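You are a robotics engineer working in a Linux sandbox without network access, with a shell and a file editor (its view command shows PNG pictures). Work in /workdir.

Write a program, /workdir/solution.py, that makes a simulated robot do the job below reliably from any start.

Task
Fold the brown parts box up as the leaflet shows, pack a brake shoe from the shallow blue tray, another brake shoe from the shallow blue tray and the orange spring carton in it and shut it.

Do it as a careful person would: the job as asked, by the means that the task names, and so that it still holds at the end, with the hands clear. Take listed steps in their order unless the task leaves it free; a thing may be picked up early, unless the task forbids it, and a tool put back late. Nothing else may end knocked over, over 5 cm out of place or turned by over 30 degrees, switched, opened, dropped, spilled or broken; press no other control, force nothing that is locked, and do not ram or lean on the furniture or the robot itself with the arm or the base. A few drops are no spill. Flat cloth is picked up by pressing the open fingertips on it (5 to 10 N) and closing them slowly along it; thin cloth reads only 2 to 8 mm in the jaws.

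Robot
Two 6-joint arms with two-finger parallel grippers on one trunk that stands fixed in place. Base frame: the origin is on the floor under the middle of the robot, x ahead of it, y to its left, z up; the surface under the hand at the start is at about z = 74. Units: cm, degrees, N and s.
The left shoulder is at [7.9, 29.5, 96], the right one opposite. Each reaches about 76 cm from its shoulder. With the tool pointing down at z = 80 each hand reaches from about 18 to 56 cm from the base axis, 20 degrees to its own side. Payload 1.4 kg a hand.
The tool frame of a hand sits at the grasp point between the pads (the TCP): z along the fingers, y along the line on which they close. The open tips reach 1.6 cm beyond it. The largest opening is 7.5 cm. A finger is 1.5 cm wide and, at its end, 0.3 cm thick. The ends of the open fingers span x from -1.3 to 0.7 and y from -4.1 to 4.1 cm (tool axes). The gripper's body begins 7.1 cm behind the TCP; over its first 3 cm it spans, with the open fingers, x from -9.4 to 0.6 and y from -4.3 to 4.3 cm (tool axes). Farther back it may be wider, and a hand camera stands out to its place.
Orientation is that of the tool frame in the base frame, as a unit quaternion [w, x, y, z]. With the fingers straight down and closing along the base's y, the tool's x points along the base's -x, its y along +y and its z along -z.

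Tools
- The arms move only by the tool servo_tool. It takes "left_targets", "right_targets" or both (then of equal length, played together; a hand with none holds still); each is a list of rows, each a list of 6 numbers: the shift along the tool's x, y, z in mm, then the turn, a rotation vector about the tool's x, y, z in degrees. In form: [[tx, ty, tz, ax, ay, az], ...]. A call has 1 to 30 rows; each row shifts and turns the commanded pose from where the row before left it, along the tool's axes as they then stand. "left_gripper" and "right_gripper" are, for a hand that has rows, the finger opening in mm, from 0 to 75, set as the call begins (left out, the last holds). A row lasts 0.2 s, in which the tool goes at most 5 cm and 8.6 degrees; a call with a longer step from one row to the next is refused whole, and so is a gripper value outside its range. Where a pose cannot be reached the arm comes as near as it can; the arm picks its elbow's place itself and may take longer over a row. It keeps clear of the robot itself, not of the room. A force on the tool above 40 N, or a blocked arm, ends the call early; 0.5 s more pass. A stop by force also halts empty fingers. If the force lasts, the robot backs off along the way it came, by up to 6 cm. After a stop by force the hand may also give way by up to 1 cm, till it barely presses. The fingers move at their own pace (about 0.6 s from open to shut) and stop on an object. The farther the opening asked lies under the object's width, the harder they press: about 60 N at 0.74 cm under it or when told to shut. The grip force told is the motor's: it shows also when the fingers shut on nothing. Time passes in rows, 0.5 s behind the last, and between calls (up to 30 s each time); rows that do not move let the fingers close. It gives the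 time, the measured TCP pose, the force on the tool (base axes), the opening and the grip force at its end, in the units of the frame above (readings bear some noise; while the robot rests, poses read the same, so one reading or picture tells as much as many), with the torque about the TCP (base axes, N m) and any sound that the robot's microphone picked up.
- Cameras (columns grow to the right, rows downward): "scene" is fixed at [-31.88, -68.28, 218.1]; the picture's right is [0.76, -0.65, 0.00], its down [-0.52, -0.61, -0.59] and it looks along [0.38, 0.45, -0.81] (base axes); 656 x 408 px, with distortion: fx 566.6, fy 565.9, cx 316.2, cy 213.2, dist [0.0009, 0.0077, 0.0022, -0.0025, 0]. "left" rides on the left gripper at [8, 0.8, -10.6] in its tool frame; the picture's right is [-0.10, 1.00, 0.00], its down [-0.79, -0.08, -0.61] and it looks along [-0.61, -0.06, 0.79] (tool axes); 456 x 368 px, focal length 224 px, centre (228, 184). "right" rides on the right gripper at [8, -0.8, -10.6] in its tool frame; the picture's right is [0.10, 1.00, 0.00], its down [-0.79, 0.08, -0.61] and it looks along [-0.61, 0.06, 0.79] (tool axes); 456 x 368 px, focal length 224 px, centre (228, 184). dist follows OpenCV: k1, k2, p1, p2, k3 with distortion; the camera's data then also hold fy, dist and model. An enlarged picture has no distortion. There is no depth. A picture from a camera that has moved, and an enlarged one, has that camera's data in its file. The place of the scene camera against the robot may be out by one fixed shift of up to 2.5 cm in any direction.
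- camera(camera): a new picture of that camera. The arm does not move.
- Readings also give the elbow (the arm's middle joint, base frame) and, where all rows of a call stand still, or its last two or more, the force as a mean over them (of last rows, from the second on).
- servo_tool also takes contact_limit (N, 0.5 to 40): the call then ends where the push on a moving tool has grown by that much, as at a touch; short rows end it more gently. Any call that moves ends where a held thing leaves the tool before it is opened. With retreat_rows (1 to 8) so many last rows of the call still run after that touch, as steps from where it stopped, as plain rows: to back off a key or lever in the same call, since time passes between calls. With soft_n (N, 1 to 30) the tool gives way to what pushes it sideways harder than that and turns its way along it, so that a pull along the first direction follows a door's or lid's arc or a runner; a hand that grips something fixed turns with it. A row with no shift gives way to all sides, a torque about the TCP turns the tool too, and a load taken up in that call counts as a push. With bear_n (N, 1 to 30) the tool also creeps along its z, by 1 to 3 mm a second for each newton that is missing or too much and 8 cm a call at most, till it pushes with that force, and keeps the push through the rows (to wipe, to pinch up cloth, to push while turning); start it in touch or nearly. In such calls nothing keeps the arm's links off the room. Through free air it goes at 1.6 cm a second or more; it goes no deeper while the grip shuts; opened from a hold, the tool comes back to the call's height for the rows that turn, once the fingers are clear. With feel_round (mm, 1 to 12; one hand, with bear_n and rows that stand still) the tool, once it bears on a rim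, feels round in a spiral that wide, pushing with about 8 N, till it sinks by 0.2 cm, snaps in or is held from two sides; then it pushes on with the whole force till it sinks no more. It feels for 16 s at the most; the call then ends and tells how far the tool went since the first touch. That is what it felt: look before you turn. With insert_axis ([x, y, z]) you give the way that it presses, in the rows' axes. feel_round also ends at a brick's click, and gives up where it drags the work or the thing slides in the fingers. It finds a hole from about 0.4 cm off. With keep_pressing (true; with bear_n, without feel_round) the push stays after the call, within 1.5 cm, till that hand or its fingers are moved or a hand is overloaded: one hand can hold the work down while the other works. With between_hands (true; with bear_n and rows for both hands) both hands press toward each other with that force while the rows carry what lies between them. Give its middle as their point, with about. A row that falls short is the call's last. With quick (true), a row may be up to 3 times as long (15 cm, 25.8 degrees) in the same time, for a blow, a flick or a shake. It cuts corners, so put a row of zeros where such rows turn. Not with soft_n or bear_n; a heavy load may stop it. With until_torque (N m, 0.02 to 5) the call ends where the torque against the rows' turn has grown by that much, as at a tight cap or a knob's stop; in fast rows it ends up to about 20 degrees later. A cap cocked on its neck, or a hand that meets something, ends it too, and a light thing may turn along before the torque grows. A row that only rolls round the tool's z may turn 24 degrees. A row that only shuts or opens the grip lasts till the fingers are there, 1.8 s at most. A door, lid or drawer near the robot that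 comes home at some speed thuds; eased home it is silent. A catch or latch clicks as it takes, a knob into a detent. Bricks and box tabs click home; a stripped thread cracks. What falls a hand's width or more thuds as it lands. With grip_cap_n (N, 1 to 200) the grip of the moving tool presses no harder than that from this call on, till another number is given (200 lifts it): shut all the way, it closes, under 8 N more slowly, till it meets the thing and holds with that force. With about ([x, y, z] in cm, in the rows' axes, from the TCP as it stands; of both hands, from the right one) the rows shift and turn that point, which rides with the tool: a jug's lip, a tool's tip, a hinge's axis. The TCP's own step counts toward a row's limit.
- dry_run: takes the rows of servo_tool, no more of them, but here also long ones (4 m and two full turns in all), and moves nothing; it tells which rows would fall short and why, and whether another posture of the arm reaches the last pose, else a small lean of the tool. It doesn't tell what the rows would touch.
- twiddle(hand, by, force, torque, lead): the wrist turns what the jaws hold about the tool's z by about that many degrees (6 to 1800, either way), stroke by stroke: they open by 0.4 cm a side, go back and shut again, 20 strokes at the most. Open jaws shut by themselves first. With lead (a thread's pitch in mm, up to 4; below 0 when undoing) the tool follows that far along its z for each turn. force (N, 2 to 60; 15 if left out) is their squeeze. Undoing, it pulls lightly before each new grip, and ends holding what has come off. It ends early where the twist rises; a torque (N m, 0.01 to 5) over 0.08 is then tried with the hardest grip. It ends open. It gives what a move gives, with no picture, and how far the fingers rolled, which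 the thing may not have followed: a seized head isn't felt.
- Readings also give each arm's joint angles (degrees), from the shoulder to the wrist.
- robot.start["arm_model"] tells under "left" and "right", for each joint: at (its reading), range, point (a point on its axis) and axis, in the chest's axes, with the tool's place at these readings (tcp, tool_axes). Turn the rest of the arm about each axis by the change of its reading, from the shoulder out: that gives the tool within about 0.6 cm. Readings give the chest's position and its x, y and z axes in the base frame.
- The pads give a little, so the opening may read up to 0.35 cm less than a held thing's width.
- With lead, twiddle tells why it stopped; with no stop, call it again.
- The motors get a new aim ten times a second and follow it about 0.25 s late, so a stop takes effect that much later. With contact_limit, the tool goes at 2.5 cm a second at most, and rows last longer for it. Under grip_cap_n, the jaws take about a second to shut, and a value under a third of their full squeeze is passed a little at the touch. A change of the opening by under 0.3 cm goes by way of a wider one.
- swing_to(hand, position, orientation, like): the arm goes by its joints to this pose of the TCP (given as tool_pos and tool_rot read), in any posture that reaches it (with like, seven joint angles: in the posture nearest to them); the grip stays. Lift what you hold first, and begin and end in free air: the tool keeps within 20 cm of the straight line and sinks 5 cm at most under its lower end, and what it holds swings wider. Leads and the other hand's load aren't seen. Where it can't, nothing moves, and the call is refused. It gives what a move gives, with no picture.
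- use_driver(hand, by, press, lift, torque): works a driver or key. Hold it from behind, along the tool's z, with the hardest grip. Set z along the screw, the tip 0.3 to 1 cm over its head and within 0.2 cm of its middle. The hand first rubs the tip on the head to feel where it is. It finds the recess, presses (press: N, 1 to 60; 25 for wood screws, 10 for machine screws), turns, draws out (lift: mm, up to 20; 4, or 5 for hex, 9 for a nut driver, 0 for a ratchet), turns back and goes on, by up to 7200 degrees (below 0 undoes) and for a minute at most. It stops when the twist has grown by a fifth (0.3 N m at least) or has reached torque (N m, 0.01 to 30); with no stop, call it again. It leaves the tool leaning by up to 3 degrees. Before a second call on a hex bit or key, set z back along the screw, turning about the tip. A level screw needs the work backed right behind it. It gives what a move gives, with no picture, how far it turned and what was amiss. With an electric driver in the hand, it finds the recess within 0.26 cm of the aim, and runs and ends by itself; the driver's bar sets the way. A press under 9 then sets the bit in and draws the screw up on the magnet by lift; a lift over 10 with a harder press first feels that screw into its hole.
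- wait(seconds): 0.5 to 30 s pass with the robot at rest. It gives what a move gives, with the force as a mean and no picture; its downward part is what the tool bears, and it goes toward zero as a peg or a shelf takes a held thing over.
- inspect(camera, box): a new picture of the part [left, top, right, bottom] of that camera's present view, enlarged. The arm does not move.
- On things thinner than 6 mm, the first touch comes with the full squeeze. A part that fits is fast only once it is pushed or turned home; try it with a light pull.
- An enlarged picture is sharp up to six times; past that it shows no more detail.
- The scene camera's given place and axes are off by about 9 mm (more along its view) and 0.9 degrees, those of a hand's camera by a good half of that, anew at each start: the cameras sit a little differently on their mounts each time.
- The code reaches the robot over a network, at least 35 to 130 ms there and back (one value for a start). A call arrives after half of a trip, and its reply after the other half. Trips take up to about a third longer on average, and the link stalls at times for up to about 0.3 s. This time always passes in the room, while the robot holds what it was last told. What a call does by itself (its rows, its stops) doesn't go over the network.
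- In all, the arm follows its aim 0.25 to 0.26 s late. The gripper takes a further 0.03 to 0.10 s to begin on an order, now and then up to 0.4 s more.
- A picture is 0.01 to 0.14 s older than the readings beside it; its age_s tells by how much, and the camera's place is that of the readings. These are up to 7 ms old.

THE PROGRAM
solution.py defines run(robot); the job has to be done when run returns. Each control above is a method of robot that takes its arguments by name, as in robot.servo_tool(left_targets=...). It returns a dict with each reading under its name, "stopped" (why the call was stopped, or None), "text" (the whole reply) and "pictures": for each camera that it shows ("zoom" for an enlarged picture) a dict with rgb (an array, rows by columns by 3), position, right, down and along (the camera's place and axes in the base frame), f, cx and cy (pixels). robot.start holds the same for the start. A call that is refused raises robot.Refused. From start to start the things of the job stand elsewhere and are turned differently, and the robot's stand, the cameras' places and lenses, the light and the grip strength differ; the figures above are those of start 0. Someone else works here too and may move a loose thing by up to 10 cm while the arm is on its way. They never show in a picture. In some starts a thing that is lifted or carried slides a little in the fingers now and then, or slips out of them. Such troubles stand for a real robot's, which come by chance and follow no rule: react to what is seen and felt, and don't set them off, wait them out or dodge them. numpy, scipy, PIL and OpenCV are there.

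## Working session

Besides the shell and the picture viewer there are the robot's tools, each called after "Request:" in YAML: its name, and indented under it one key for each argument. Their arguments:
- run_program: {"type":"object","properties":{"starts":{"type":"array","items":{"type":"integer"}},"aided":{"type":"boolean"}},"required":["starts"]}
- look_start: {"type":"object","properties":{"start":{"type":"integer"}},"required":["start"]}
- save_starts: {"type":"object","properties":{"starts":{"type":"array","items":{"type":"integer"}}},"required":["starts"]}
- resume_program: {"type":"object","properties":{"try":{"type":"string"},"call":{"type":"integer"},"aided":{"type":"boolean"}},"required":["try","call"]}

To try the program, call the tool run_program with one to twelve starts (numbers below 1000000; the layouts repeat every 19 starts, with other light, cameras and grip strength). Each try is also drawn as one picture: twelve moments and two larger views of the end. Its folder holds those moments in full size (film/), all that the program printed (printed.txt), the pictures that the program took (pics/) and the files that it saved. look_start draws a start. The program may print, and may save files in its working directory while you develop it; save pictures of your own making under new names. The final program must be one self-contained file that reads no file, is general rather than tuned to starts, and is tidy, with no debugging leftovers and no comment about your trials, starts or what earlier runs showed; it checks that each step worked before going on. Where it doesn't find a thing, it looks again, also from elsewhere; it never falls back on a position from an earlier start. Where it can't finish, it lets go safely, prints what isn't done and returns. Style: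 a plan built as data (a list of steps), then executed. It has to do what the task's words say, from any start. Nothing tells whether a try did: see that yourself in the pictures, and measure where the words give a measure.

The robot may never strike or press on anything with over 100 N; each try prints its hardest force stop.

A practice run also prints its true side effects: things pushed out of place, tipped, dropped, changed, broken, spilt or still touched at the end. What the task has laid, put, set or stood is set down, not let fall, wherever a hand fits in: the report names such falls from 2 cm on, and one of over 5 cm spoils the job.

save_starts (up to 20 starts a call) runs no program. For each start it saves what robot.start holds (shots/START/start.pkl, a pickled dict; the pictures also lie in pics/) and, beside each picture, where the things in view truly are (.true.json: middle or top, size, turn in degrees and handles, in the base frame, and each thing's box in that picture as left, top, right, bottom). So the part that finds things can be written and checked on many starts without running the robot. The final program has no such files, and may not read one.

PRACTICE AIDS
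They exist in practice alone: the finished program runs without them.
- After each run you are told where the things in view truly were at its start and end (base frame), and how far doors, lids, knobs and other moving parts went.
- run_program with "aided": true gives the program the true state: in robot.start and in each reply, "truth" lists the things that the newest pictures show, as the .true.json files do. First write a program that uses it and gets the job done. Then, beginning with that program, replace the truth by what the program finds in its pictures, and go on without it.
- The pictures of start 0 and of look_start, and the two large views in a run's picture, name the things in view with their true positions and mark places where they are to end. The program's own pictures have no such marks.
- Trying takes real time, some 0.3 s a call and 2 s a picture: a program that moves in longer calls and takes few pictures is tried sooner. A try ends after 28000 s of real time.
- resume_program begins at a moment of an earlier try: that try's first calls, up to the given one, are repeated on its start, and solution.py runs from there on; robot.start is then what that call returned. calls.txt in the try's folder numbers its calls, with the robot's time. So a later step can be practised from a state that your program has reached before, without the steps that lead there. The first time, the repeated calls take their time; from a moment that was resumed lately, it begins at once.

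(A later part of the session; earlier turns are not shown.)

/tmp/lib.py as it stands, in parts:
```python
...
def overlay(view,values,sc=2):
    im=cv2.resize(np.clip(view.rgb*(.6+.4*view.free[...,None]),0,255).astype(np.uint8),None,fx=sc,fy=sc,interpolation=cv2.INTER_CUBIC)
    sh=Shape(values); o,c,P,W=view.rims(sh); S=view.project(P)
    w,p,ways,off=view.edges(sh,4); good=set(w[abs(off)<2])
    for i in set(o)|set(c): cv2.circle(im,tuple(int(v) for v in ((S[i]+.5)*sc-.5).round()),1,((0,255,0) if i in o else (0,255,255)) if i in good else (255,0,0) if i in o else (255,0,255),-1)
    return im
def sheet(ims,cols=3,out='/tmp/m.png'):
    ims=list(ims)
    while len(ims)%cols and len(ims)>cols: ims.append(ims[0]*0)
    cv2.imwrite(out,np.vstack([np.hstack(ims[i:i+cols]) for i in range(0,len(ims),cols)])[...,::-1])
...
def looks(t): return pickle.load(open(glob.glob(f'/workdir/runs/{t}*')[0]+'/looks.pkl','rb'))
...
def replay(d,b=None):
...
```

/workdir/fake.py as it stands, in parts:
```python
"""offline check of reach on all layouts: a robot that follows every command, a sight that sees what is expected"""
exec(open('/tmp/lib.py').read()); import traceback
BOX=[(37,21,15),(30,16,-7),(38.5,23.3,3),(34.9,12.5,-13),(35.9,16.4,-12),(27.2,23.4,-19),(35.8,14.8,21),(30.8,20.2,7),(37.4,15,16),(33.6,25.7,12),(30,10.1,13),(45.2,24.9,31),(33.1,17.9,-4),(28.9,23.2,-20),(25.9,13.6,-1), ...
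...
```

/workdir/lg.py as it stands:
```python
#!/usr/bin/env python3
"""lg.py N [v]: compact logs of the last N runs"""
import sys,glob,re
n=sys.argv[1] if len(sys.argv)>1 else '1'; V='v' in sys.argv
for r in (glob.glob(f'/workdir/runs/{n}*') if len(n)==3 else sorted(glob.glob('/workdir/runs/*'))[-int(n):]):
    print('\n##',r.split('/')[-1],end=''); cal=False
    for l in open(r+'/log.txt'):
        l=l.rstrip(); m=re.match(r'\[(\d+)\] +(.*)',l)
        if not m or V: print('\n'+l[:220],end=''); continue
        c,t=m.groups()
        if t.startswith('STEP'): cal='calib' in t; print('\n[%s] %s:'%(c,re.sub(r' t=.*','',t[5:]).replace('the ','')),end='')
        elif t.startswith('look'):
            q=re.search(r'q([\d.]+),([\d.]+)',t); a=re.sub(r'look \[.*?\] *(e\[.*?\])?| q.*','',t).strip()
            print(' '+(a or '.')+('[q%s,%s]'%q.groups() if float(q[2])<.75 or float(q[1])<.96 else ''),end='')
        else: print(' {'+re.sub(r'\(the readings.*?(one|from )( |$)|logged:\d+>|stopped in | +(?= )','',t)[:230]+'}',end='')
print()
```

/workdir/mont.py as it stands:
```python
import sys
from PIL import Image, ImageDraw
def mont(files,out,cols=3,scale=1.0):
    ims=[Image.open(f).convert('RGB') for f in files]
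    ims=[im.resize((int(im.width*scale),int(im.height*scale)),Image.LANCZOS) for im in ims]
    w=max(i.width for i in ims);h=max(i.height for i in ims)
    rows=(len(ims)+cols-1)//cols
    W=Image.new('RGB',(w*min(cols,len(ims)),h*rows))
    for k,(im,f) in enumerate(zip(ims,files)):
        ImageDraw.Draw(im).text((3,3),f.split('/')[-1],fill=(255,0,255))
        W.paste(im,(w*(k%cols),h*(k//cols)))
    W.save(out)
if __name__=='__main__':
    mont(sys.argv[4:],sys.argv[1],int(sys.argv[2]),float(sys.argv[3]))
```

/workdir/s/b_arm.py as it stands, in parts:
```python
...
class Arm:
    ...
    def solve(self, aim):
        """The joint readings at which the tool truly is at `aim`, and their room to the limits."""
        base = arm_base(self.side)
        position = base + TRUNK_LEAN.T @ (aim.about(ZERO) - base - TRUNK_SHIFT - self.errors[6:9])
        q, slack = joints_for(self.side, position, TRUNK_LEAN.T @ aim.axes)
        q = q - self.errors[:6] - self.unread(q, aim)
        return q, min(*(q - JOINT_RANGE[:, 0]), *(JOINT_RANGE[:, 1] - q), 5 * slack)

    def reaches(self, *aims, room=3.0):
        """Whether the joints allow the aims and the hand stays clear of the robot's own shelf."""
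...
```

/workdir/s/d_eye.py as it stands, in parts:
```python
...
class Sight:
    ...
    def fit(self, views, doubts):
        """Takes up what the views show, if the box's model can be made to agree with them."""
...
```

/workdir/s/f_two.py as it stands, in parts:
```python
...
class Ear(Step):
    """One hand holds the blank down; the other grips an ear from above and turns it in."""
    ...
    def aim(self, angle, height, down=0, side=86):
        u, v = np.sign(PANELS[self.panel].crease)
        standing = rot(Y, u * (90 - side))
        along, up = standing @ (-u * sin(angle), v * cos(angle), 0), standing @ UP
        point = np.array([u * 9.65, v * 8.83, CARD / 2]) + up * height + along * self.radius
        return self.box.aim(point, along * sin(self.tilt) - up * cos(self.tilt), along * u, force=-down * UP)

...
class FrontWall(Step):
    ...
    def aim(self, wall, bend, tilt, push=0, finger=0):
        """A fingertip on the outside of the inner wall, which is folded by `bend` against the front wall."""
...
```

Request:
run_program:
  starts: [9,12,14]
  aided: true

```text
start 9: the program ran to its end; ended at 499 s after 232 calls; force stops 0; side effects: kit box is still touched; kit box left front ear is still touched; picture: runs/085_start9/film.png
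truly, at the start (base frame, cm): brown parts box middle [33.6, 25.7, 74.1], turned 12.0 degrees; brake shoe middle [45.1, -12.4, 75.4], turned -81.0 degrees; brown parts box inside top [33.6, 25.8, 74.3], turned 12.0 degrees; brake shoe middle [35.7, -13.4, 75.4], turned -88.0 degrees; orange spring carton middle [26.3, -14.5, 75.4], turned -88.0 degrees; green t-shirt middle [30.6, -48.3, 79.3], its own corners (two of the hem, then the upper outer ends) [[37.1, -47.4, 74.6], [35.9, -44.8, 74.5], [39.2, -48.5, 74.5], [32.7, -37.6, 79.8]], the middle of its top edge [27.3, -44.6, 84.7], 11% lying open; large white tub middle [43.5, -49.0, 78.2], turned -90.0 degrees; brown parts box left side middle [21.7, 23.0, 74.1], turned to 0.0 degrees (shut 90.0, open 0.0); brown parts box front wall middle [36.1, 14.2, 74.1], turned to -0.0 degrees (shut 90.0, open 0.0); brown parts box back wall middle [31.1, 37.1, 74.1], turned to -0.0 degrees (shut 90.0, open 0.0); brown parts box wall top middle [36.8, 11.4, 74.1], turned to -0.0 degrees (shut 90.0, open 0.0); brown parts box right side middle [45.5, 28.3, 74.1], turned to 0.0 degrees (shut 90.0, open 0.0); brown parts box left front ear middle [24.2, 11.6, 74.1], turned to -0.0 degrees (shut 90.0, open 0.0); brown parts box left back ear middle [19.2, 34.4, 74.1], turned to 0.0 degrees (shut 90.0, open 0.0); brown parts box inner wall middle [37.4, 8.6, 74.1], turned to -0.0 degrees (shut 90.0, open 0.0); red t-shirt middle [54.4, -48.4, 79.3], its own corners (two of the hem, then the upper outer ends) [[53.4, -41.9, 74.6], [50.8, -43.1, 74.5], [54.5, -39.8, 74.5], [43.7, -46.3, 79.8]], the middle of its top edge [50.7, -51.7, 84.7], 11% lying open
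truly, at the end (base frame, cm): brown parts box middle [37.9, 21.3, 74.1], turned -1.0 degrees; brake shoe middle [45.1, -12.4, 75.4], turned -81.0 degrees; brown parts box inside top [37.9, 21.5, 74.3], turned -1.0 degrees; brake shoe middle [35.7, -13.4, 75.4], turned -88.0 degrees; orange spring carton middle [26.3, -14.5, 75.4], turned -88.0 degrees; brown parts box left front ear middle [30.0, 10.9, 76.9], turned to 52.5 degrees (shut 90.0, open 0.0); brown parts box back wall middle [38.1, 33.1, 74.1], turned to 0.1 degrees (shut 90.0, open 0.0); brown parts box right back ear middle [45.1, 30.2, 76.9], turned to 85.9 degrees (shut 90.0, open 0.0); brown parts box left back ear middle [31.0, 30.5, 77.0], turned to 86.2 degrees (shut 90.0, open 0.0); brown parts box front wall middle [37.6, 9.6, 74.2], turned to 0.1 degrees (shut 90.0, open 0.0); brown parts box wall top middle [37.5, 6.7, 74.2], turned to -0.5 degrees (shut 90.0, open 0.0); brown parts box inner wall middle [37.4, 4.1, 75.1], turned to 22.8 degrees (shut 90.0, open 0.0); brown parts box right side middle [47.7, 21.1, 76.7], turned to 85.8 degrees (shut 90.0, open 0.0); brown parts box left side middle [27.9, 21.6, 76.7], turned to 84.3 degrees (shut 90.0, open 0.0); brown parts box right front ear middle [44.5, 12.1, 76.9], turned to 86.0 degrees (shut 90.0, open 0.0); brown parts box lid middle [38.4, 44.3, 74.2], turned to -0.1 degrees (shut 90.0, open 0.0)
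truly, parts that move: brown parts box left side turns from 90 (shut) to 0 (open) degrees: 0 at the start, 0 to 150 on the way, 84.3 at the end; brown parts box front wall turns from 90 (shut) to 0 (open) degrees: -0 at the start, -5.1 to 1.1 on the way, 0.1 at the end; brown parts box back wall turns from 90 (shut) to 0 (open) degrees: -0 at the start, -1.3 to 1.3 on the way, 0.1 at the end; brown parts box wall top turns from 90 (shut) to 0 (open) degrees: -0 at the start, -1.4 to 8.2 on the way, -0.5 at the end; brown parts box right side turns from 90 (shut) to 0 (open) degrees: 0 at the start, 0 to 153.6 on the way, 85.8 at the end; brown parts box left front ear turns from 90 (shut) to 0 (open) degrees: -0 at the start, -36.1 to 91.6 on the way, 52.5 at the end; brown parts box left back ear turns from 90 (shut) to 0 (open) degrees: 0 at the start, -36.5 to 147.3 on the way, 86.2 at the end; brown parts box inner wall turns from 90 (shut) to 0 (open) degrees: -0 at the start, -0.1 to 53.3 on the way, 22.8 at the end

start 12: the program ran to its end; ended at 480 s after 230 calls; force stops 0; side effects: kit box is still touched; kit box left front ear is still touched; picture: runs/085_start12/film.png
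truly, at the start (base frame, cm): brown parts box middle [33.1, 17.9, 74.1], turned -4.0 degrees; brake shoe middle [37.2, -21.4, 75.4], turned 109.0 degrees; brown parts box inside top [33.1, 18.1, 74.3], turned -4.0 degrees; brake shoe middle [46.3, -18.7, 75.4], turned 102.0 degrees; orange spring carton middle [55.4, -16.1, 75.4], turned 102.0 degrees; green t-shirt middle [35.5, -53.3, 79.3], its own corners (two of the hem, then the upper outer ends) [[42.1, -52.4, 74.6], [40.9, -49.8, 74.5], [44.2, -53.5, 74.5], [37.7, -42.7, 79.8]], the middle of its top edge [32.3, -49.6, 84.7], 11% lying open; brown parts box front wall middle [32.4, 6.2, 74.1], turned to -0.0 degrees (shut 90.0, open 0.0); large white tub middle [48.5, -54.0, 78.2], turned -90.0 degrees; brown parts box wall top middle [32.2, 3.3, 74.1], turned to -0.0 degrees (shut 90.0, open 0.0); brown parts box inner wall middle [32.0, 0.5, 74.1], turned to -0.0 degrees (shut 90.0, open 0.0); brown parts box left side middle [20.9, 18.7, 74.1], turned to 0.0 degrees (shut 90.0, open 0.0); brown parts box right front ear middle [44.5, 5.4, 74.1], turned to -0.0 degrees (shut 90.0, open 0.0); brown parts box right side middle [45.3, 17.1, 74.1], turned to 0.0 degrees (shut 90.0, open 0.0); brown parts box back wall middle [33.9, 29.6, 74.1], turned to -0.0 degrees (shut 90.0, open 0.0); red t-shirt middle [59.3, -53.4, 79.3], its own corners (two of the hem, then the upper outer ends) [[58.4, -46.9, 74.6], [55.8, -48.1, 74.5], [59.5, -44.8, 74.5], [48.7, -51.3, 79.8]], the middle of its top edge [55.6, -56.7, 84.7], 11% lying open; brown parts box left back ear middle [21.7, 30.4, 74.1], turned to 0.0 degrees (shut 90.0, open 0.0)
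truly, at the end (base frame, cm): brown parts box middle [36.5, 21.4, 74.1], turned -2.0 degrees; brake shoe middle [37.2, -21.4, 75.4], turned 109.0 degrees; brown parts box inside top [36.6, 21.6, 74.3], turned -2.0 degrees; brake shoe middle [46.3, -18.7, 75.4], turned 102.0 degrees; orange spring carton middle [55.4, -16.1, 75.4], turned 102.0 degrees; brown parts box left front ear middle [28.5, 11.1, 77.0], turned to 52.7 degrees (shut 90.0, open 0.0); brown parts box back wall middle [37.0, 33.1, 74.1], turned to 0.1 degrees (shut 90.0, open 0.0); brown parts box right back ear middle [43.9, 30.1, 76.9], turned to 86.1 degrees (shut 90.0, open 0.0); brown parts box left back ear middle [29.8, 30.7, 77.0], turned to 86.0 degrees (shut 90.0, open 0.0); brown parts box front wall middle [36.1, 9.7, 74.2], turned to 0.1 degrees (shut 90.0, open 0.0); brown parts box wall top middle [36.0, 6.8, 74.2], turned to -0.8 degrees (shut 90.0, open 0.0); brown parts box right side middle [46.4, 21.0, 76.7], turned to 85.5 degrees (shut 90.0, open 0.0); brown parts box inner wall middle [35.8, 4.1, 74.9], turned to 17.5 degrees (shut 90.0, open 0.0); brown parts box left side middle [26.6, 21.8, 76.7], turned to 82.7 degrees (shut 90.0, open 0.0); brown parts box right front ear middle [43.1, 12.1, 76.9], turned to 85.6 degrees (shut 90.0, open 0.0); brown parts box lid middle [37.5, 44.3, 74.2], turned to -0.1 degrees (shut 90.0, open 0.0)
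truly, parts that move: brown parts box front wall turns from 90 (shut) to 0 (open) degrees: -0 at the start, -0.7 to 2.3 on the way, 0.1 at the end; brown parts box wall top turns from 90 (shut) to 0 (open) degrees: -0 at the start, -1 to 8.4 on the way, -0.8 at the end; brown parts box inner wall turns from 90 (shut) to 0 (open) degrees: -0 at the start, -0 to 44.3 on the way, 17.5 at the end; brown parts box left side turns from 90 (shut) to 0 (open) degrees: 0 at the start, 0 to 150.5 on the way, 82.7 at the end; brown parts box right front ear turns from 90 (shut) to 0 (open) degrees: -0 at the start, -48 to 147.5 on the way, 85.6 at the end; brown parts box right side turns from 90 (shut) to 0 (open) degrees: 0 at the start, 0 to 153.1 on the way, 85.5 at the end; brown parts box back wall turns from 90 (shut) to 0 (open) degrees: -0 at the start, -2.1 to 0.8 on the way, 0.1 at the end; brown parts box left back ear turns from 90 (shut) to 0 (open) degrees: 0 at the start, -38.6 to 147.4 on the way, 86 at the end

start 14: the program ran to its end; ended at 311 s after 170 calls; force stops 0; side effects: none; picture: runs/085_start14/film.png
truly, at the start (base frame, cm): brown parts box middle [25.9, 13.6, 74.1], turned -1.0 degrees; brake shoe middle [33.3, -22.2, 75.4], turned -84.0 degrees; brown parts box inside top [25.9, 13.8, 74.3], turned -1.0 degrees; brake shoe middle [42.7, -20.5, 75.4], turned -77.0 degrees; orange spring carton middle [24.0, -23.9, 75.4], turned -84.0 degrees; shallow blue tray middle [33.4, -22.2, 74.5], turned -80.0 degrees; brown parts box front wall middle [25.8, 1.9, 74.1], turned to -0.0 degrees (shut 90.0, open 0.0); brown parts box wall top middle [25.7, -1.0, 74.1], turned to -0.0 degrees (shut 90.0, open 0.0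); brown parts box inner wall middle [25.7, -3.9, 74.1], turned to -0.0 degrees (shut 90.0, open 0.0); brown parts box right front ear middle [38.0, 1.7, 74.1], turned to -0.0 degrees (shut 90.0, open 0.0); brown parts box right side middle [38.1, 13.4, 74.1], turned to 0.0 degrees (shut 90.0, open 0.0); brown parts box left side middle [13.7, 13.8, 74.1], turned to -0.0 degrees (shut 90.0, open 0.0); brown parts box back wall middle [26.1, 25.3, 74.1], turned to -0.0 degrees (shut 90.0, open 0.0); brown parts box right back ear middle [38.3, 25.1, 74.1], turned to 0.0 degrees (shut 90.0, open 0.0); brown parts box left back ear middle [13.9, 25.4, 74.1], turned to 0.0 degrees (shut 90.0, open 0.0); green t-shirt middle [30.5, -58.3, 79.3], its own corners (two of the hem, then the upper outer ends) [[37.1, -57.4, 74.6], [35.9, -54.8, 74.5], [39.2, -58.5, 74.5], [32.7, -47.7, 79.8]], the middle of its top edge [27.3, -54.6, 84.7], 11% lying open
truly, at the end (base frame, cm): brown parts box middle [38.0, 20.6, 74.1], turned 0.0 degrees; brake shoe middle [33.3, -22.2, 75.4], turned -84.0 degrees; brown parts box inside top [38.0, 20.8, 74.3], turned 0.0 degrees; brake shoe middle [42.7, -20.5, 75.4], turned -77.0 degrees; orange spring carton middle [24.0, -23.9, 75.4], turned -84.0 degrees; brown parts box wall top middle [37.9, 6.0, 74.2], turned to 0.0 degrees (shut 90.0, open 0.0); brown parts box inner wall middle [37.9, 3.1, 74.2], turned to -0.0 degrees (shut 90.0, open 0.0); brown parts box front wall middle [37.9, 8.9, 74.2], turned to 0.1 degrees (shut 90.0, open 0.0); brown parts box left front ear middle [27.3, 9.0, 76.7], turned to -17.5 degrees (shut 90.0, open 0.0); brown parts box right front ear middle [48.9, 9.0, 76.7], turned to -25.9 degrees (shut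 90.0, open 0.0); brown parts box lid middle [38.2, 43.5, 74.1], turned to -0.0 degrees (shut 90.0, open 0.0); brown parts box left side middle [28.3, 20.7, 76.7], turned to 88.3 degrees (shut 90.0, open 0.0); brown parts box right side middle [47.7, 20.5, 76.7], turned to 89.2 degrees (shut 90.0, open 0.0); brown parts box left lid wing middle [27.0, 43.9, 74.2], turned to 0.2 degrees (shut 90.0, open 0.0); brown parts box lid flap middle [38.3, 54.3, 74.2], turned to 0.0 degrees (shut 90.0, open 0.0); brown parts box left back ear middle [27.5, 32.2, 76.7], turned to -17.9 degrees (shut 90.0, open 0.0)
truly, parts that move: brown parts box front wall turns from 90 (shut) to 0 (open) degrees: -0 at the start, -0 to 0.9 on the way, 0.1 at the end; brown parts box wall top turns from 90 (shut) to 0 (open) degrees: -0 at the start, -0.1 to -0 on the way, 0 at the end; brown parts box inner wall turns from 90 (shut) to 0 (open) degrees: -0 at the start, -0.1 to -0 on the way, -0 at the end; brown parts box right front ear turns from 90 (shut) to 0 (open) degrees: -0 at the start, -50.2 to -0 on the way, -25.9 at the end; brown parts box right side turns from 90 (shut) to 0 (open) degrees: 0 at the start, 0 to 153.7 on the way, 89.2 at the end; brown parts box left side turns from 90 (shut) to 0 (open) degrees: -0 at the start, -0 to 150.1 on the way, 88.3 at the end; brown parts box back wall turns from 90 (shut) to 0 (open) degrees: -0 at the start, -0.1 to 0.7 on the way, 0 at the end; brown parts box right back ear turns from 90 (shut) to 0 (open) degrees: 0 at the start, -50.6 to 0 on the way, -26.1 at the end
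```

```bash
cd /workdir; ./lg.py 085
```

```text
## 085_start14
[0] 0 find box: .
[5] 1 calibrate left arm: . . . . . . . . . .
[28] 2 draw box clear of robot: . RS=17 RS=31 RS=37 {held 1.81}
[73] 3 fold up left side: RS=49 . LS=7 LS=26 LS=40 {held 1.05} LS=62 lbe=-9(-9) {held 1.7} RS=33 LS=89 lfe=-17 lbe=-19
[139] 4 fold up right side: . RS=56 {held 1.69} RS=89 rfe=-26 rbe=-21(+5)
[166] 5 calibrate right arm: {TROUBLE the right fingertips do not show act:851>fingertips:681 [38. 20.6 -0.5] t0 RS=89 LS=88 rfe=-26 lfe=-18 rbe?=-26 lbe=-18} {END [38. 20.6 -0.5] t0 RS=89 LS=88 rfe=-26 lfe=-18 rbe?=-26 lbe=-18 t=311/464}
## 085_start9
[0] 0 find box: .
[5] 1 calibrate left arm: . . . . . . . . . . .
[30] 2 draw box clear of robot: . RS=20 RS=36 {held 2.36}
[62] 3 fold up left side: RS=48 . LS=21 LS=37 {held 1.71} RS=32(+2) LS=89 lfe=-17 lbe=-17
[104] 4 fold up right side: . RS=42 {held 1.59} RS=89 LS=87(-2) rfe=-25 rbe=-21(+5)
[131] 5 calibrate right arm: . rbe=-26 . . . . .[q1.00,0.71] .
[151] 6 break in inner wall: . IW=7(-2) IW=21(-3)
[178] 7 turn in right back ear: . RS=85 rbe=84(-2)
[191] 8 turn in left back ear: lfe=-14(+3) lbe=86
[199] 9 turn in right front ear: LS=84 rfe=13 rfe=86
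[215] 10 turn in left front ear: lfe=-17 LS=80(-4) lfe=52(+4)[q1.00,0.71] {TROUBLE the right hand cannot reach its place act:1078>move:246 [37.9 21.3 -1.5] t0 RS=86 LS=84 rfe=86 lfe=52 rbe=86 lbe=86 IW=23} {END [37.9 21.3 -1.5] t0 RS=86 LS=84 rfe=86 lfe=52 rbe=86 lbe=86 IW=23 t=498/678}
## 085_start12
[0] 0 find box: .
[5] 1 calibrate left arm: . . . . . . . . . .
[28] 2 draw box clear of robot: . RS=21 RS=36 {held 3.09}
[61] 3 fold up left side: RS=44 . LS=20 LS=37 {held 2.49} LS=63 lbe=-12(-12) {held 1.79} RS=28 LS=89 lfe=-18 lbe=-16(+3)
[115] 4 fold up right side: . RS=41 {held 1.87} RS=90 rfe=-24 rbe=-21(+4)
[142] 5 calibrate right arm: rbe=-21(+4) rbe=-25 . . . . .[q1.00,0.65] .
[162] 6 break in inner wall: . IW=16(-3)
[177] 7 turn in right back ear: . RS=87 rbe=85
[189] 8 turn in left back ear: LS=86 lbe=86
[197] 9 turn in right front ear: rfe=3 rfe=86
[213] 10 turn in left front ear: . LS=80(-4) lfe=51(+3)[q1.00,0.68] {TROUBLE the right hand cannot reach its place act:1078>move:246 [36.5 21.4 -2.3] t0 RS=86 LS=83 rfe=86 lfe=53 rbe=86 lbe=86 IW=18} {END [36.5 21.4 -2.3] t0 RS=86 LS=83 rfe=86 lfe=53 rbe=86 lbe=86 IW=18 t=480/645}
```

```bash
cd /workdir; ls runs/085_start14/pics | grep -i zoom; for s in 9 12 14; do ls runs/085_start$s/pics/*zoom*.png; done > /tmp/l; python3 mont.py /tmp/m.png 3 0.8 $(cat /tmp/l | sort -t/ -k4); cat exp/g0.py | grep -n "class Ear" -A45 | head -80
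```

```text
009_zoom.json
009_zoom.png
204_zoom.json
204_zoom.png
```

View /tmp/m.png

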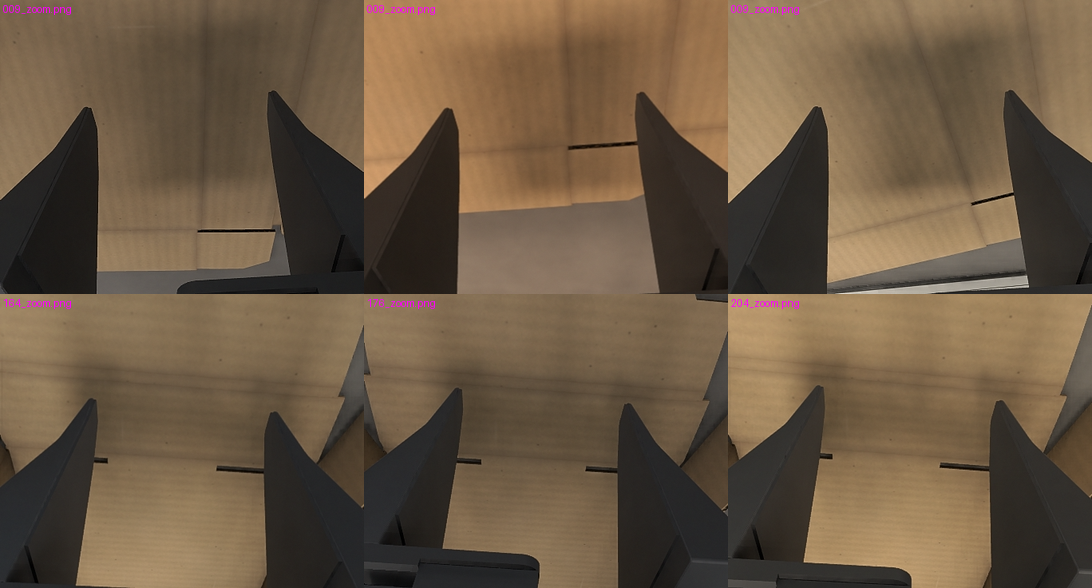

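```bash
cd /workdir; grep -n "ear" exp/g0.py | head -30; grep -ln "left front ear" exp/*.py; grep -n "left front ear" exp/[gh]*.py | head
```

```text
78:def ear(spy,arm,box,name,peak,wait=8):
exp/g2.py
exp/g3.py
exp/g7.py
exp/h1.py
exp/h2.py
exp/h5.py
exp/h6.py
exp/pnp.py
exp/g2.py:11:    ear(spy,L,box,'left front ear',140); unhold(R)
exp/g3.py:8:    ear(spy,R,box,'left front ear',142)
exp/g7.py:12:    ear(spy,R,box,'left front ear',146)
exp/h1.py:10:    ear(spy,R,box,'left front ear',146)
exp/h2.py:4:    ear(spy,R,box,'left front ear',166)
exp/h5.py:16:    ear(spy,R,box,'left front ear',150)
exp/h6.py:10:    ear(spy,R,box,'left front ear',150)
```

```bash
cd /workdir; sed -n 78,105p exp/g0.py; cat exp/h6.py; cat > /tmp/t1.py <<'E'
exec(open('/tmp/lib.py').read())
for t in ('085_start9','085_start12'):
    d=looks(t)[-1]; b,V=replay(d); print(b.right.errors, b.left.errors, b.box.values[:3])
    e=Ear(b,panel='left front ear',hand='right',radius=3.8)
    for e.tilt in (0,8,16,-8):
        print(e.tilt,[(a,round(b.right.solve(e.aim(a,2.5))[1]),round(b.right.solve(e.aim(a,7.5))[1]),int(b.right.reaches(e.aim(a,2.5),room=-99))) for a in (-20,0,20,40,60,90,120,135,148)])
E
python3 /tmp/t1.py
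```

```text
def ear(spy,arm,box,name,peak,wait=8):
    p=PANELS[name]; su,sv=np.sign(p.crease); far=su>0; rho=4.6 if far else 3.2 if arm.side>0 else 3.8; tl=0 if arm.side>0 else 15
    def A(a,w,D=0,side=86):
        T=rot(Y,su*(90-side)); d=T@np.array([-su*sin(a),sv*cos(a),0]); up=T@UP
        return box.aim(np.array([su*9.65,sv*8.83,.15])+up*w+d*rho,d*sin(tl)-up*cos(tl),d if far else -d,TIP,-D*UP)
    for k in range(3):
        a0=a1=box[name]
        while arm.solve(A(a0,2.5))[1]<7: a0+=2
        arm.travel(A(a0,2.5).shifted(A(a1,2.5,0,box[p.parent]).point-A(a0,2.5).point),grip=3.5+(a0-a1)/20,height=7.5); arm.move(grip=0,rest=1)
        last=a0-a1<15; top=peak if last else 2*a0+22; g=spy.st()[:30]
        arm.move(*[A(a,2.5,2) for a in np.linspace(a0,top,12)],rest=1)
        if last: spy.wait(seconds=wait)
        pk=spy.ang(name); end=top*.58 if last else max(a0,top*.5)
        arm.move(*[A(a,2.5) for a in np.linspace(top,end,6)[1:]]); arm.move(A(end,2.8),A(end,7.5),grip=2,pace=1.5)
        look(spy,box); spy.say(name,g,a0,pk,'->',spy.st())
        if last: break

def on_wall(f,b,s,beta=12):
    d=lambda a: np.array([0,-cos(a),sin(a)])
    n=np.array([0,sin(f+b),cos(f+b)])
    return np.array([0,-9.15,.15])+5.11*d(f)+.67*d(f+min(beta,b/2))+s*d(f+b)-.15*n, n
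class Front:
    def __init__(s,spy,L,R,box,u=0): s.spy,s.L,s.R,s.box,s.u=spy,L,R,box,u
    def W(s,f,b,r,t,N,y=0,down=0,beta=12):
        p,n=on_wall(f,b,r,beta); return s.box.aim(p+X*s.u*(y>0),(.42*(y>0),sin(t),-cos(t)),-X,(.4 if y else -.15,y,1.6),n*N-UP*down)
    def S(s,tag):
        R,box=s.R,s.box; s.spy.say(tag,box.local(R.present(R.aim).point),box.local(R.present(R.aim).point)-box.local(R.aim.point),R.opening,s.spy.st())
    def lift(s):
def main(robot):
    spy,L,R,box=dev(robot,12)
    R.travel(Aim(np.array([25.,-35,92]),axes_from(-UP,-X))); look(spy,box)
    C=lambda n,along=0*Y,x=-Y: Crease(spy,L,box,n,along,x,-X,54)
    L.travel(box.aim((0,5,12),-UP,-X)); look(spy,box,('scene','left')); spy.say('CHECKPOINT')
    hold(R,box,(-7.3,-14.2),(0.3,.78,-1),7,o=0)
    spy.fine=1; ear(spy,L,box,'right front ear',148); spy.fine=0
    unhold(R,4); R.travel(Aim(np.array([33.,-6,86]),axes_from(-UP,-X))); look(spy,box,('scene','right'))
    hold(L,box,(0,3.5),(0,-sin(35),-cos(35)),12)
    ear(spy,R,box,'left front ear',150)
    unhold(L,2); look(spy,box); spy.say('CHECKPOINT')
    hold(L,box,(0,3.5),(0,-sin(30),-cos(30)),16)
    F=Front(spy,L,R,box); F.lift(); F.over(); F.pinch(); unhold(L,4); look(spy,box,('scene','right','left'))
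[ 0.63 -0.11  0.08  0.89  2.14 -1.36 -0.46  0.56 -0.22  0.12 -0.03  0.05 -0.13  0.23  0.41] [ 0.13  0.25  0.25  2.79  1.14 -6.12  0.47 -0.56 -0.11 -0.53 -0.36  0.42 -0.42 -0.15 -0.41] [37.2  21.09  0.34]
0 [(-20, -55, -56, 1), (0, -31, -32, 1), (20, -8, -9, 1), (40, 13, 13, 1), (60, 33, 28, 1), (90, 14, 10, 1), (120, 0, -4, 1), (135, -4, -8, 1), (148, -5, -9, 1)]
8 [(-20, -56, -56, 1), (0, -34, -34, 1), (20, -12, -12, 1), (40, 10, 9, 1), (60, 30, 28, 1), (90, 24, 19, 1), (120, 15, 11, 1), (135, 13, 9, 1), (148, 12, 8, 1)]
16 [(-20, -57, -57, 1), (0, -37, -37, 1), (20, -16, -16, 1), (40, 6, 5, 1), (60, 27, 27, 0), (90, 33, 28, 0), (120, 31, 27, 0), (135, 30, 26, 1), (148, 30, 26, 1)]
-8 [(-20, -54, -55, 1), (0, -29, -30, 1), (20, -6, -6, 1), (40, 16, 16, 1), (60, 31, 27, 1), (90, 4, 0, 1), (120, -15, -18, 1), (135, -20, -24, 1), (148, -23, -26, 1)]
[-0.16  0.11 -0.1   0.07 -0.15  2.41  0.12 -0.06 -0.33  0.56 -0.18 -1.36  0.7  -0.23 -1.84] [ 0.01 -0.1   0.24 -1.83 -1.18  3.02 -0.12  0.06  0.03 -0.28 -0.   -0.06 -0.22 -0.07  0.02] [37.14 20.59 -0.65]
0 [(-20, -54, -54, 1), (0, -30, -30, 1), (20, -7, -7, 1), (40, 15, 14, 1), (60, 35, 28, 1), (90, 15, 11, 1), (120, 1, -3, 1), (135, -3, -7, 1), (148, -5, -9, 1)]
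8 [(-20, -55, -55, 1), (0, -32, -33, 1), (20, -10, -11, 1), (40, 11, 11, 1), (60, 32, 27, 1), (90, 24, 20, 1), (120, 16, 12, 1), (135, 14, 9, 1), (148, 12, 8, 1)]
16 [(-20, -55, -56, 1), (0, -35, -35, 1), (20, -14, -14, 1), (40, 7, 7, 1), (60, 29, 26, 0), (90, 33, 28, 0), (120, 31, 27, 0), (135, 31, 26, 0), (148, 30, 26, 1)]
-8 [(-20, -53, -53, 0), (0, -28, -28, 1), (20, -4, -4, 1), (40, 18, 18, 1), (60, 33, 27, 1), (90, 6, 2, 1), (120, -14, -17, 1), (135, -20, -23, 1), (148, -22, -25, 1)]
```

```bash
cd /workdir; for s in 9 12; do awk '/STEP 5/{p=1} p' runs/085_start$s/log.txt | cut -c1-130; done; cat > /tmp/t1.py <<'E'
exec(open('/tmp/lib.py').read())
ims=[]
for t in ('085_start9','085_start12'):
    L=looks(t)
    for d in (L[-2],L[-1]):
        b,V=replay(d); b.sight.fit(V,d['doubts'])
        ims+=[cv2.resize(overlay(v,b.box.values),None,fx=.44,fy=.44,interpolation=cv2.INTER_AREA) for v in V]
sheet(ims,3)
E
python3 /tmp/t1.py
```

```text
[131] STEP 5 calibrate the right arm t=256/385
[136]   look [36.9 20.9  0.7] e[-1. -0.  0.] q1.00,0.94,206
[138]   look [36.9 20.9  0.6] e[-1.  0. -0.] rbe=-26 q1.00,0.89,288
[140]   look [36.9 20.9  0.6] e[-1.  0. -0.] q1.00,0.85,160
[142]   look [36.9 20.9  0.5] e[-1.   0.  -0.3] q1.00,0.77,123
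[144]   look [36.9 20.9  0.6] e[-1.  0. -0.] q1.00,0.86,238
[146]   look [36.9 20.9  0.5] e[-1.   0.  -0.1] q1.00,0.92,271
[148]   look [36.9 20.9  0.5] e[-1.   0.  -0.3] q1.00,0.71,118
[150]   look [36.9 20.9  0.6] e[-1.  0. -0.] q1.00,0.87,197
[151] STEP 6 break in the inner wall t=298/433
[154]   look [36.9 20.7  0.5] e[-1.  -0.2 -0.3] q1.00,0.87,269
[166]   look [36.9 21.   0.3] e[-1.  -0.2 -0.3] IW=7(-2) q1.00,0.87,269
[178]   look [36.9 21.1  0.3] e[-1.  -0.1 -0.4] IW=21(-3) q0.99,0.85,271
[178] STEP 7 turn in the right back ear t=349/487
[180]   look [36.9 21.1  0.5] e[-1.  -0.1 -0.3] q1.00,0.84,88
[191]   look [36.8 21.4  0.4] e[-1.1  0.2 -0.2] RS=85 rbe=84(-2) q1.00,0.92,123
[191] STEP 8 turn in the left back ear t=390/536
[199]   look [36.8 21.3  0.3] e[-1.2  0.1 -0.3] lfe=-14(+3) lbe=86 q1.00,0.93,211
[199] STEP 9 turn in the right front ear t=419/575
[207]   look [37.3 21.1  0.2] e[-0.8 -0.1 -0.2] LS=84 rfe=13 q1.00,0.90,112
[215]   look [37.1 21.1  0.3] e[-1.  -0.1 -0.1] rfe=86 q1.00,0.81,94
[215] STEP 10 turn in the left front ear t=462/632
[219]   look [37.2 21.1  0.3] e[-0.9 -0.1 -0.1] lfe=-17 q1.00,0.85,165
[229]   look [36.6 21.5 -1.2] e[-1.2  0.2  0.3] LS=80(-4) lfe=52(+4) q1.00,0.71,90
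[231] TROUBLE the right hand cannot reach its place logged:1451>act:1078>move:246 [37.9 21.3 -1.5] t0 RS=86 LS=84 rfe=86 lfe=52 rb
[232] END [37.9 21.3 -1.5] t0 RS=86 LS=84 rfe=86 lfe=52 rbe=86 lbe=86 IW=23 t=498/678
[142] STEP 5 calibrate the right arm t=265/389
[147]   look [36.6 20.7  0.7] e[ 0.3 -0.6 -0.2] rbe=-21(+4) q1.00,0.93,192
[149]   look [36.6 20.7  0.8] e[ 0.3 -0.6 -0.3] rbe=-25 q1.00,0.89,286
[151]   look [36.5 20.7  0.7] e[ 0.2 -0.6 -0.3] q1.00,0.90,197
[153]   look [36.5 20.8  0.3] e[ 0.2 -0.5 -0.9] q1.00,0.83,140
[155]   look [36.5 20.8  0.3] e[ 0.2 -0.5 -0.6] q1.00,0.87,215
[157]   look [36.5 20.8  0.4] e[ 0.2 -0.5 -0.6] q1.00,0.94,277
[159]   look [36.5 20.8  0.4] e[ 0.2 -0.5 -0.8] q1.00,0.65,114
[161]   look [36.5 20.8  0.4] e[ 0.2 -0.5 -0.5] q1.00,0.94,215
[162] STEP 6 break in the inner wall t=307/435
[165]   look [36.7 20.6  0.4] e[ 0.4 -0.7 -0.7] q1.00,0.89,258
[177]   look [36.6 20.6  0.3] e[ 0.3 -0.8 -0.6] IW=16(-3) q1.00,0.90,260
[177] STEP 7 turn in the right back ear t=335/464
[179]   look [36.6 20.8  0.5] e[ 0.3 -0.6 -0.4] q1.00,0.85,97
[189]   look [36.8 20.7 -0.2] e[ 0.3 -0.5 -0.5] RS=87 rbe=85 q1.00,0.94,131
[189] STEP 8 turn in the left back ear t=372/512
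[197]   look [36.8 20.7 -0.1] e[ 0.3 -0.6 -0.5] LS=86 lbe=86 q1.00,0.95,224
[197] STEP 9 turn in the right front ear t=401/545
[205]   look [37.3 20.6 -0.7] e[ 0.5 -0.6 -0.5] rfe=3 q1.00,0.97,111
[213]   look [37.2 20.6 -0.6] e[ 0.4 -0.6 -0.4] rfe=86 q1.00,0.83,96
[213] STEP 10 turn in the left front ear t=444/605
[217]   look [37.1 20.6 -0.6] e[ 0.3 -0.6 -0.5] q1.00,0.84,177
[227]   look [36.6 21.1 -2.7] e[ 0.1 -0.3 -0.4] LS=80(-4) lfe=51(+3) q1.00,0.68,97
[229] TROUBLE the right hand cannot reach its place logged:1451>act:1078>move:246 [36.5 21.4 -2.3] t0 RS=86 LS=83 rfe=86 lfe=53 rb
[230] END [36.5 21.4 -2.3] t0 RS=86 LS=83 rfe=86 lfe=53 rbe=86 lbe=86 IW=18 t=480/645
```

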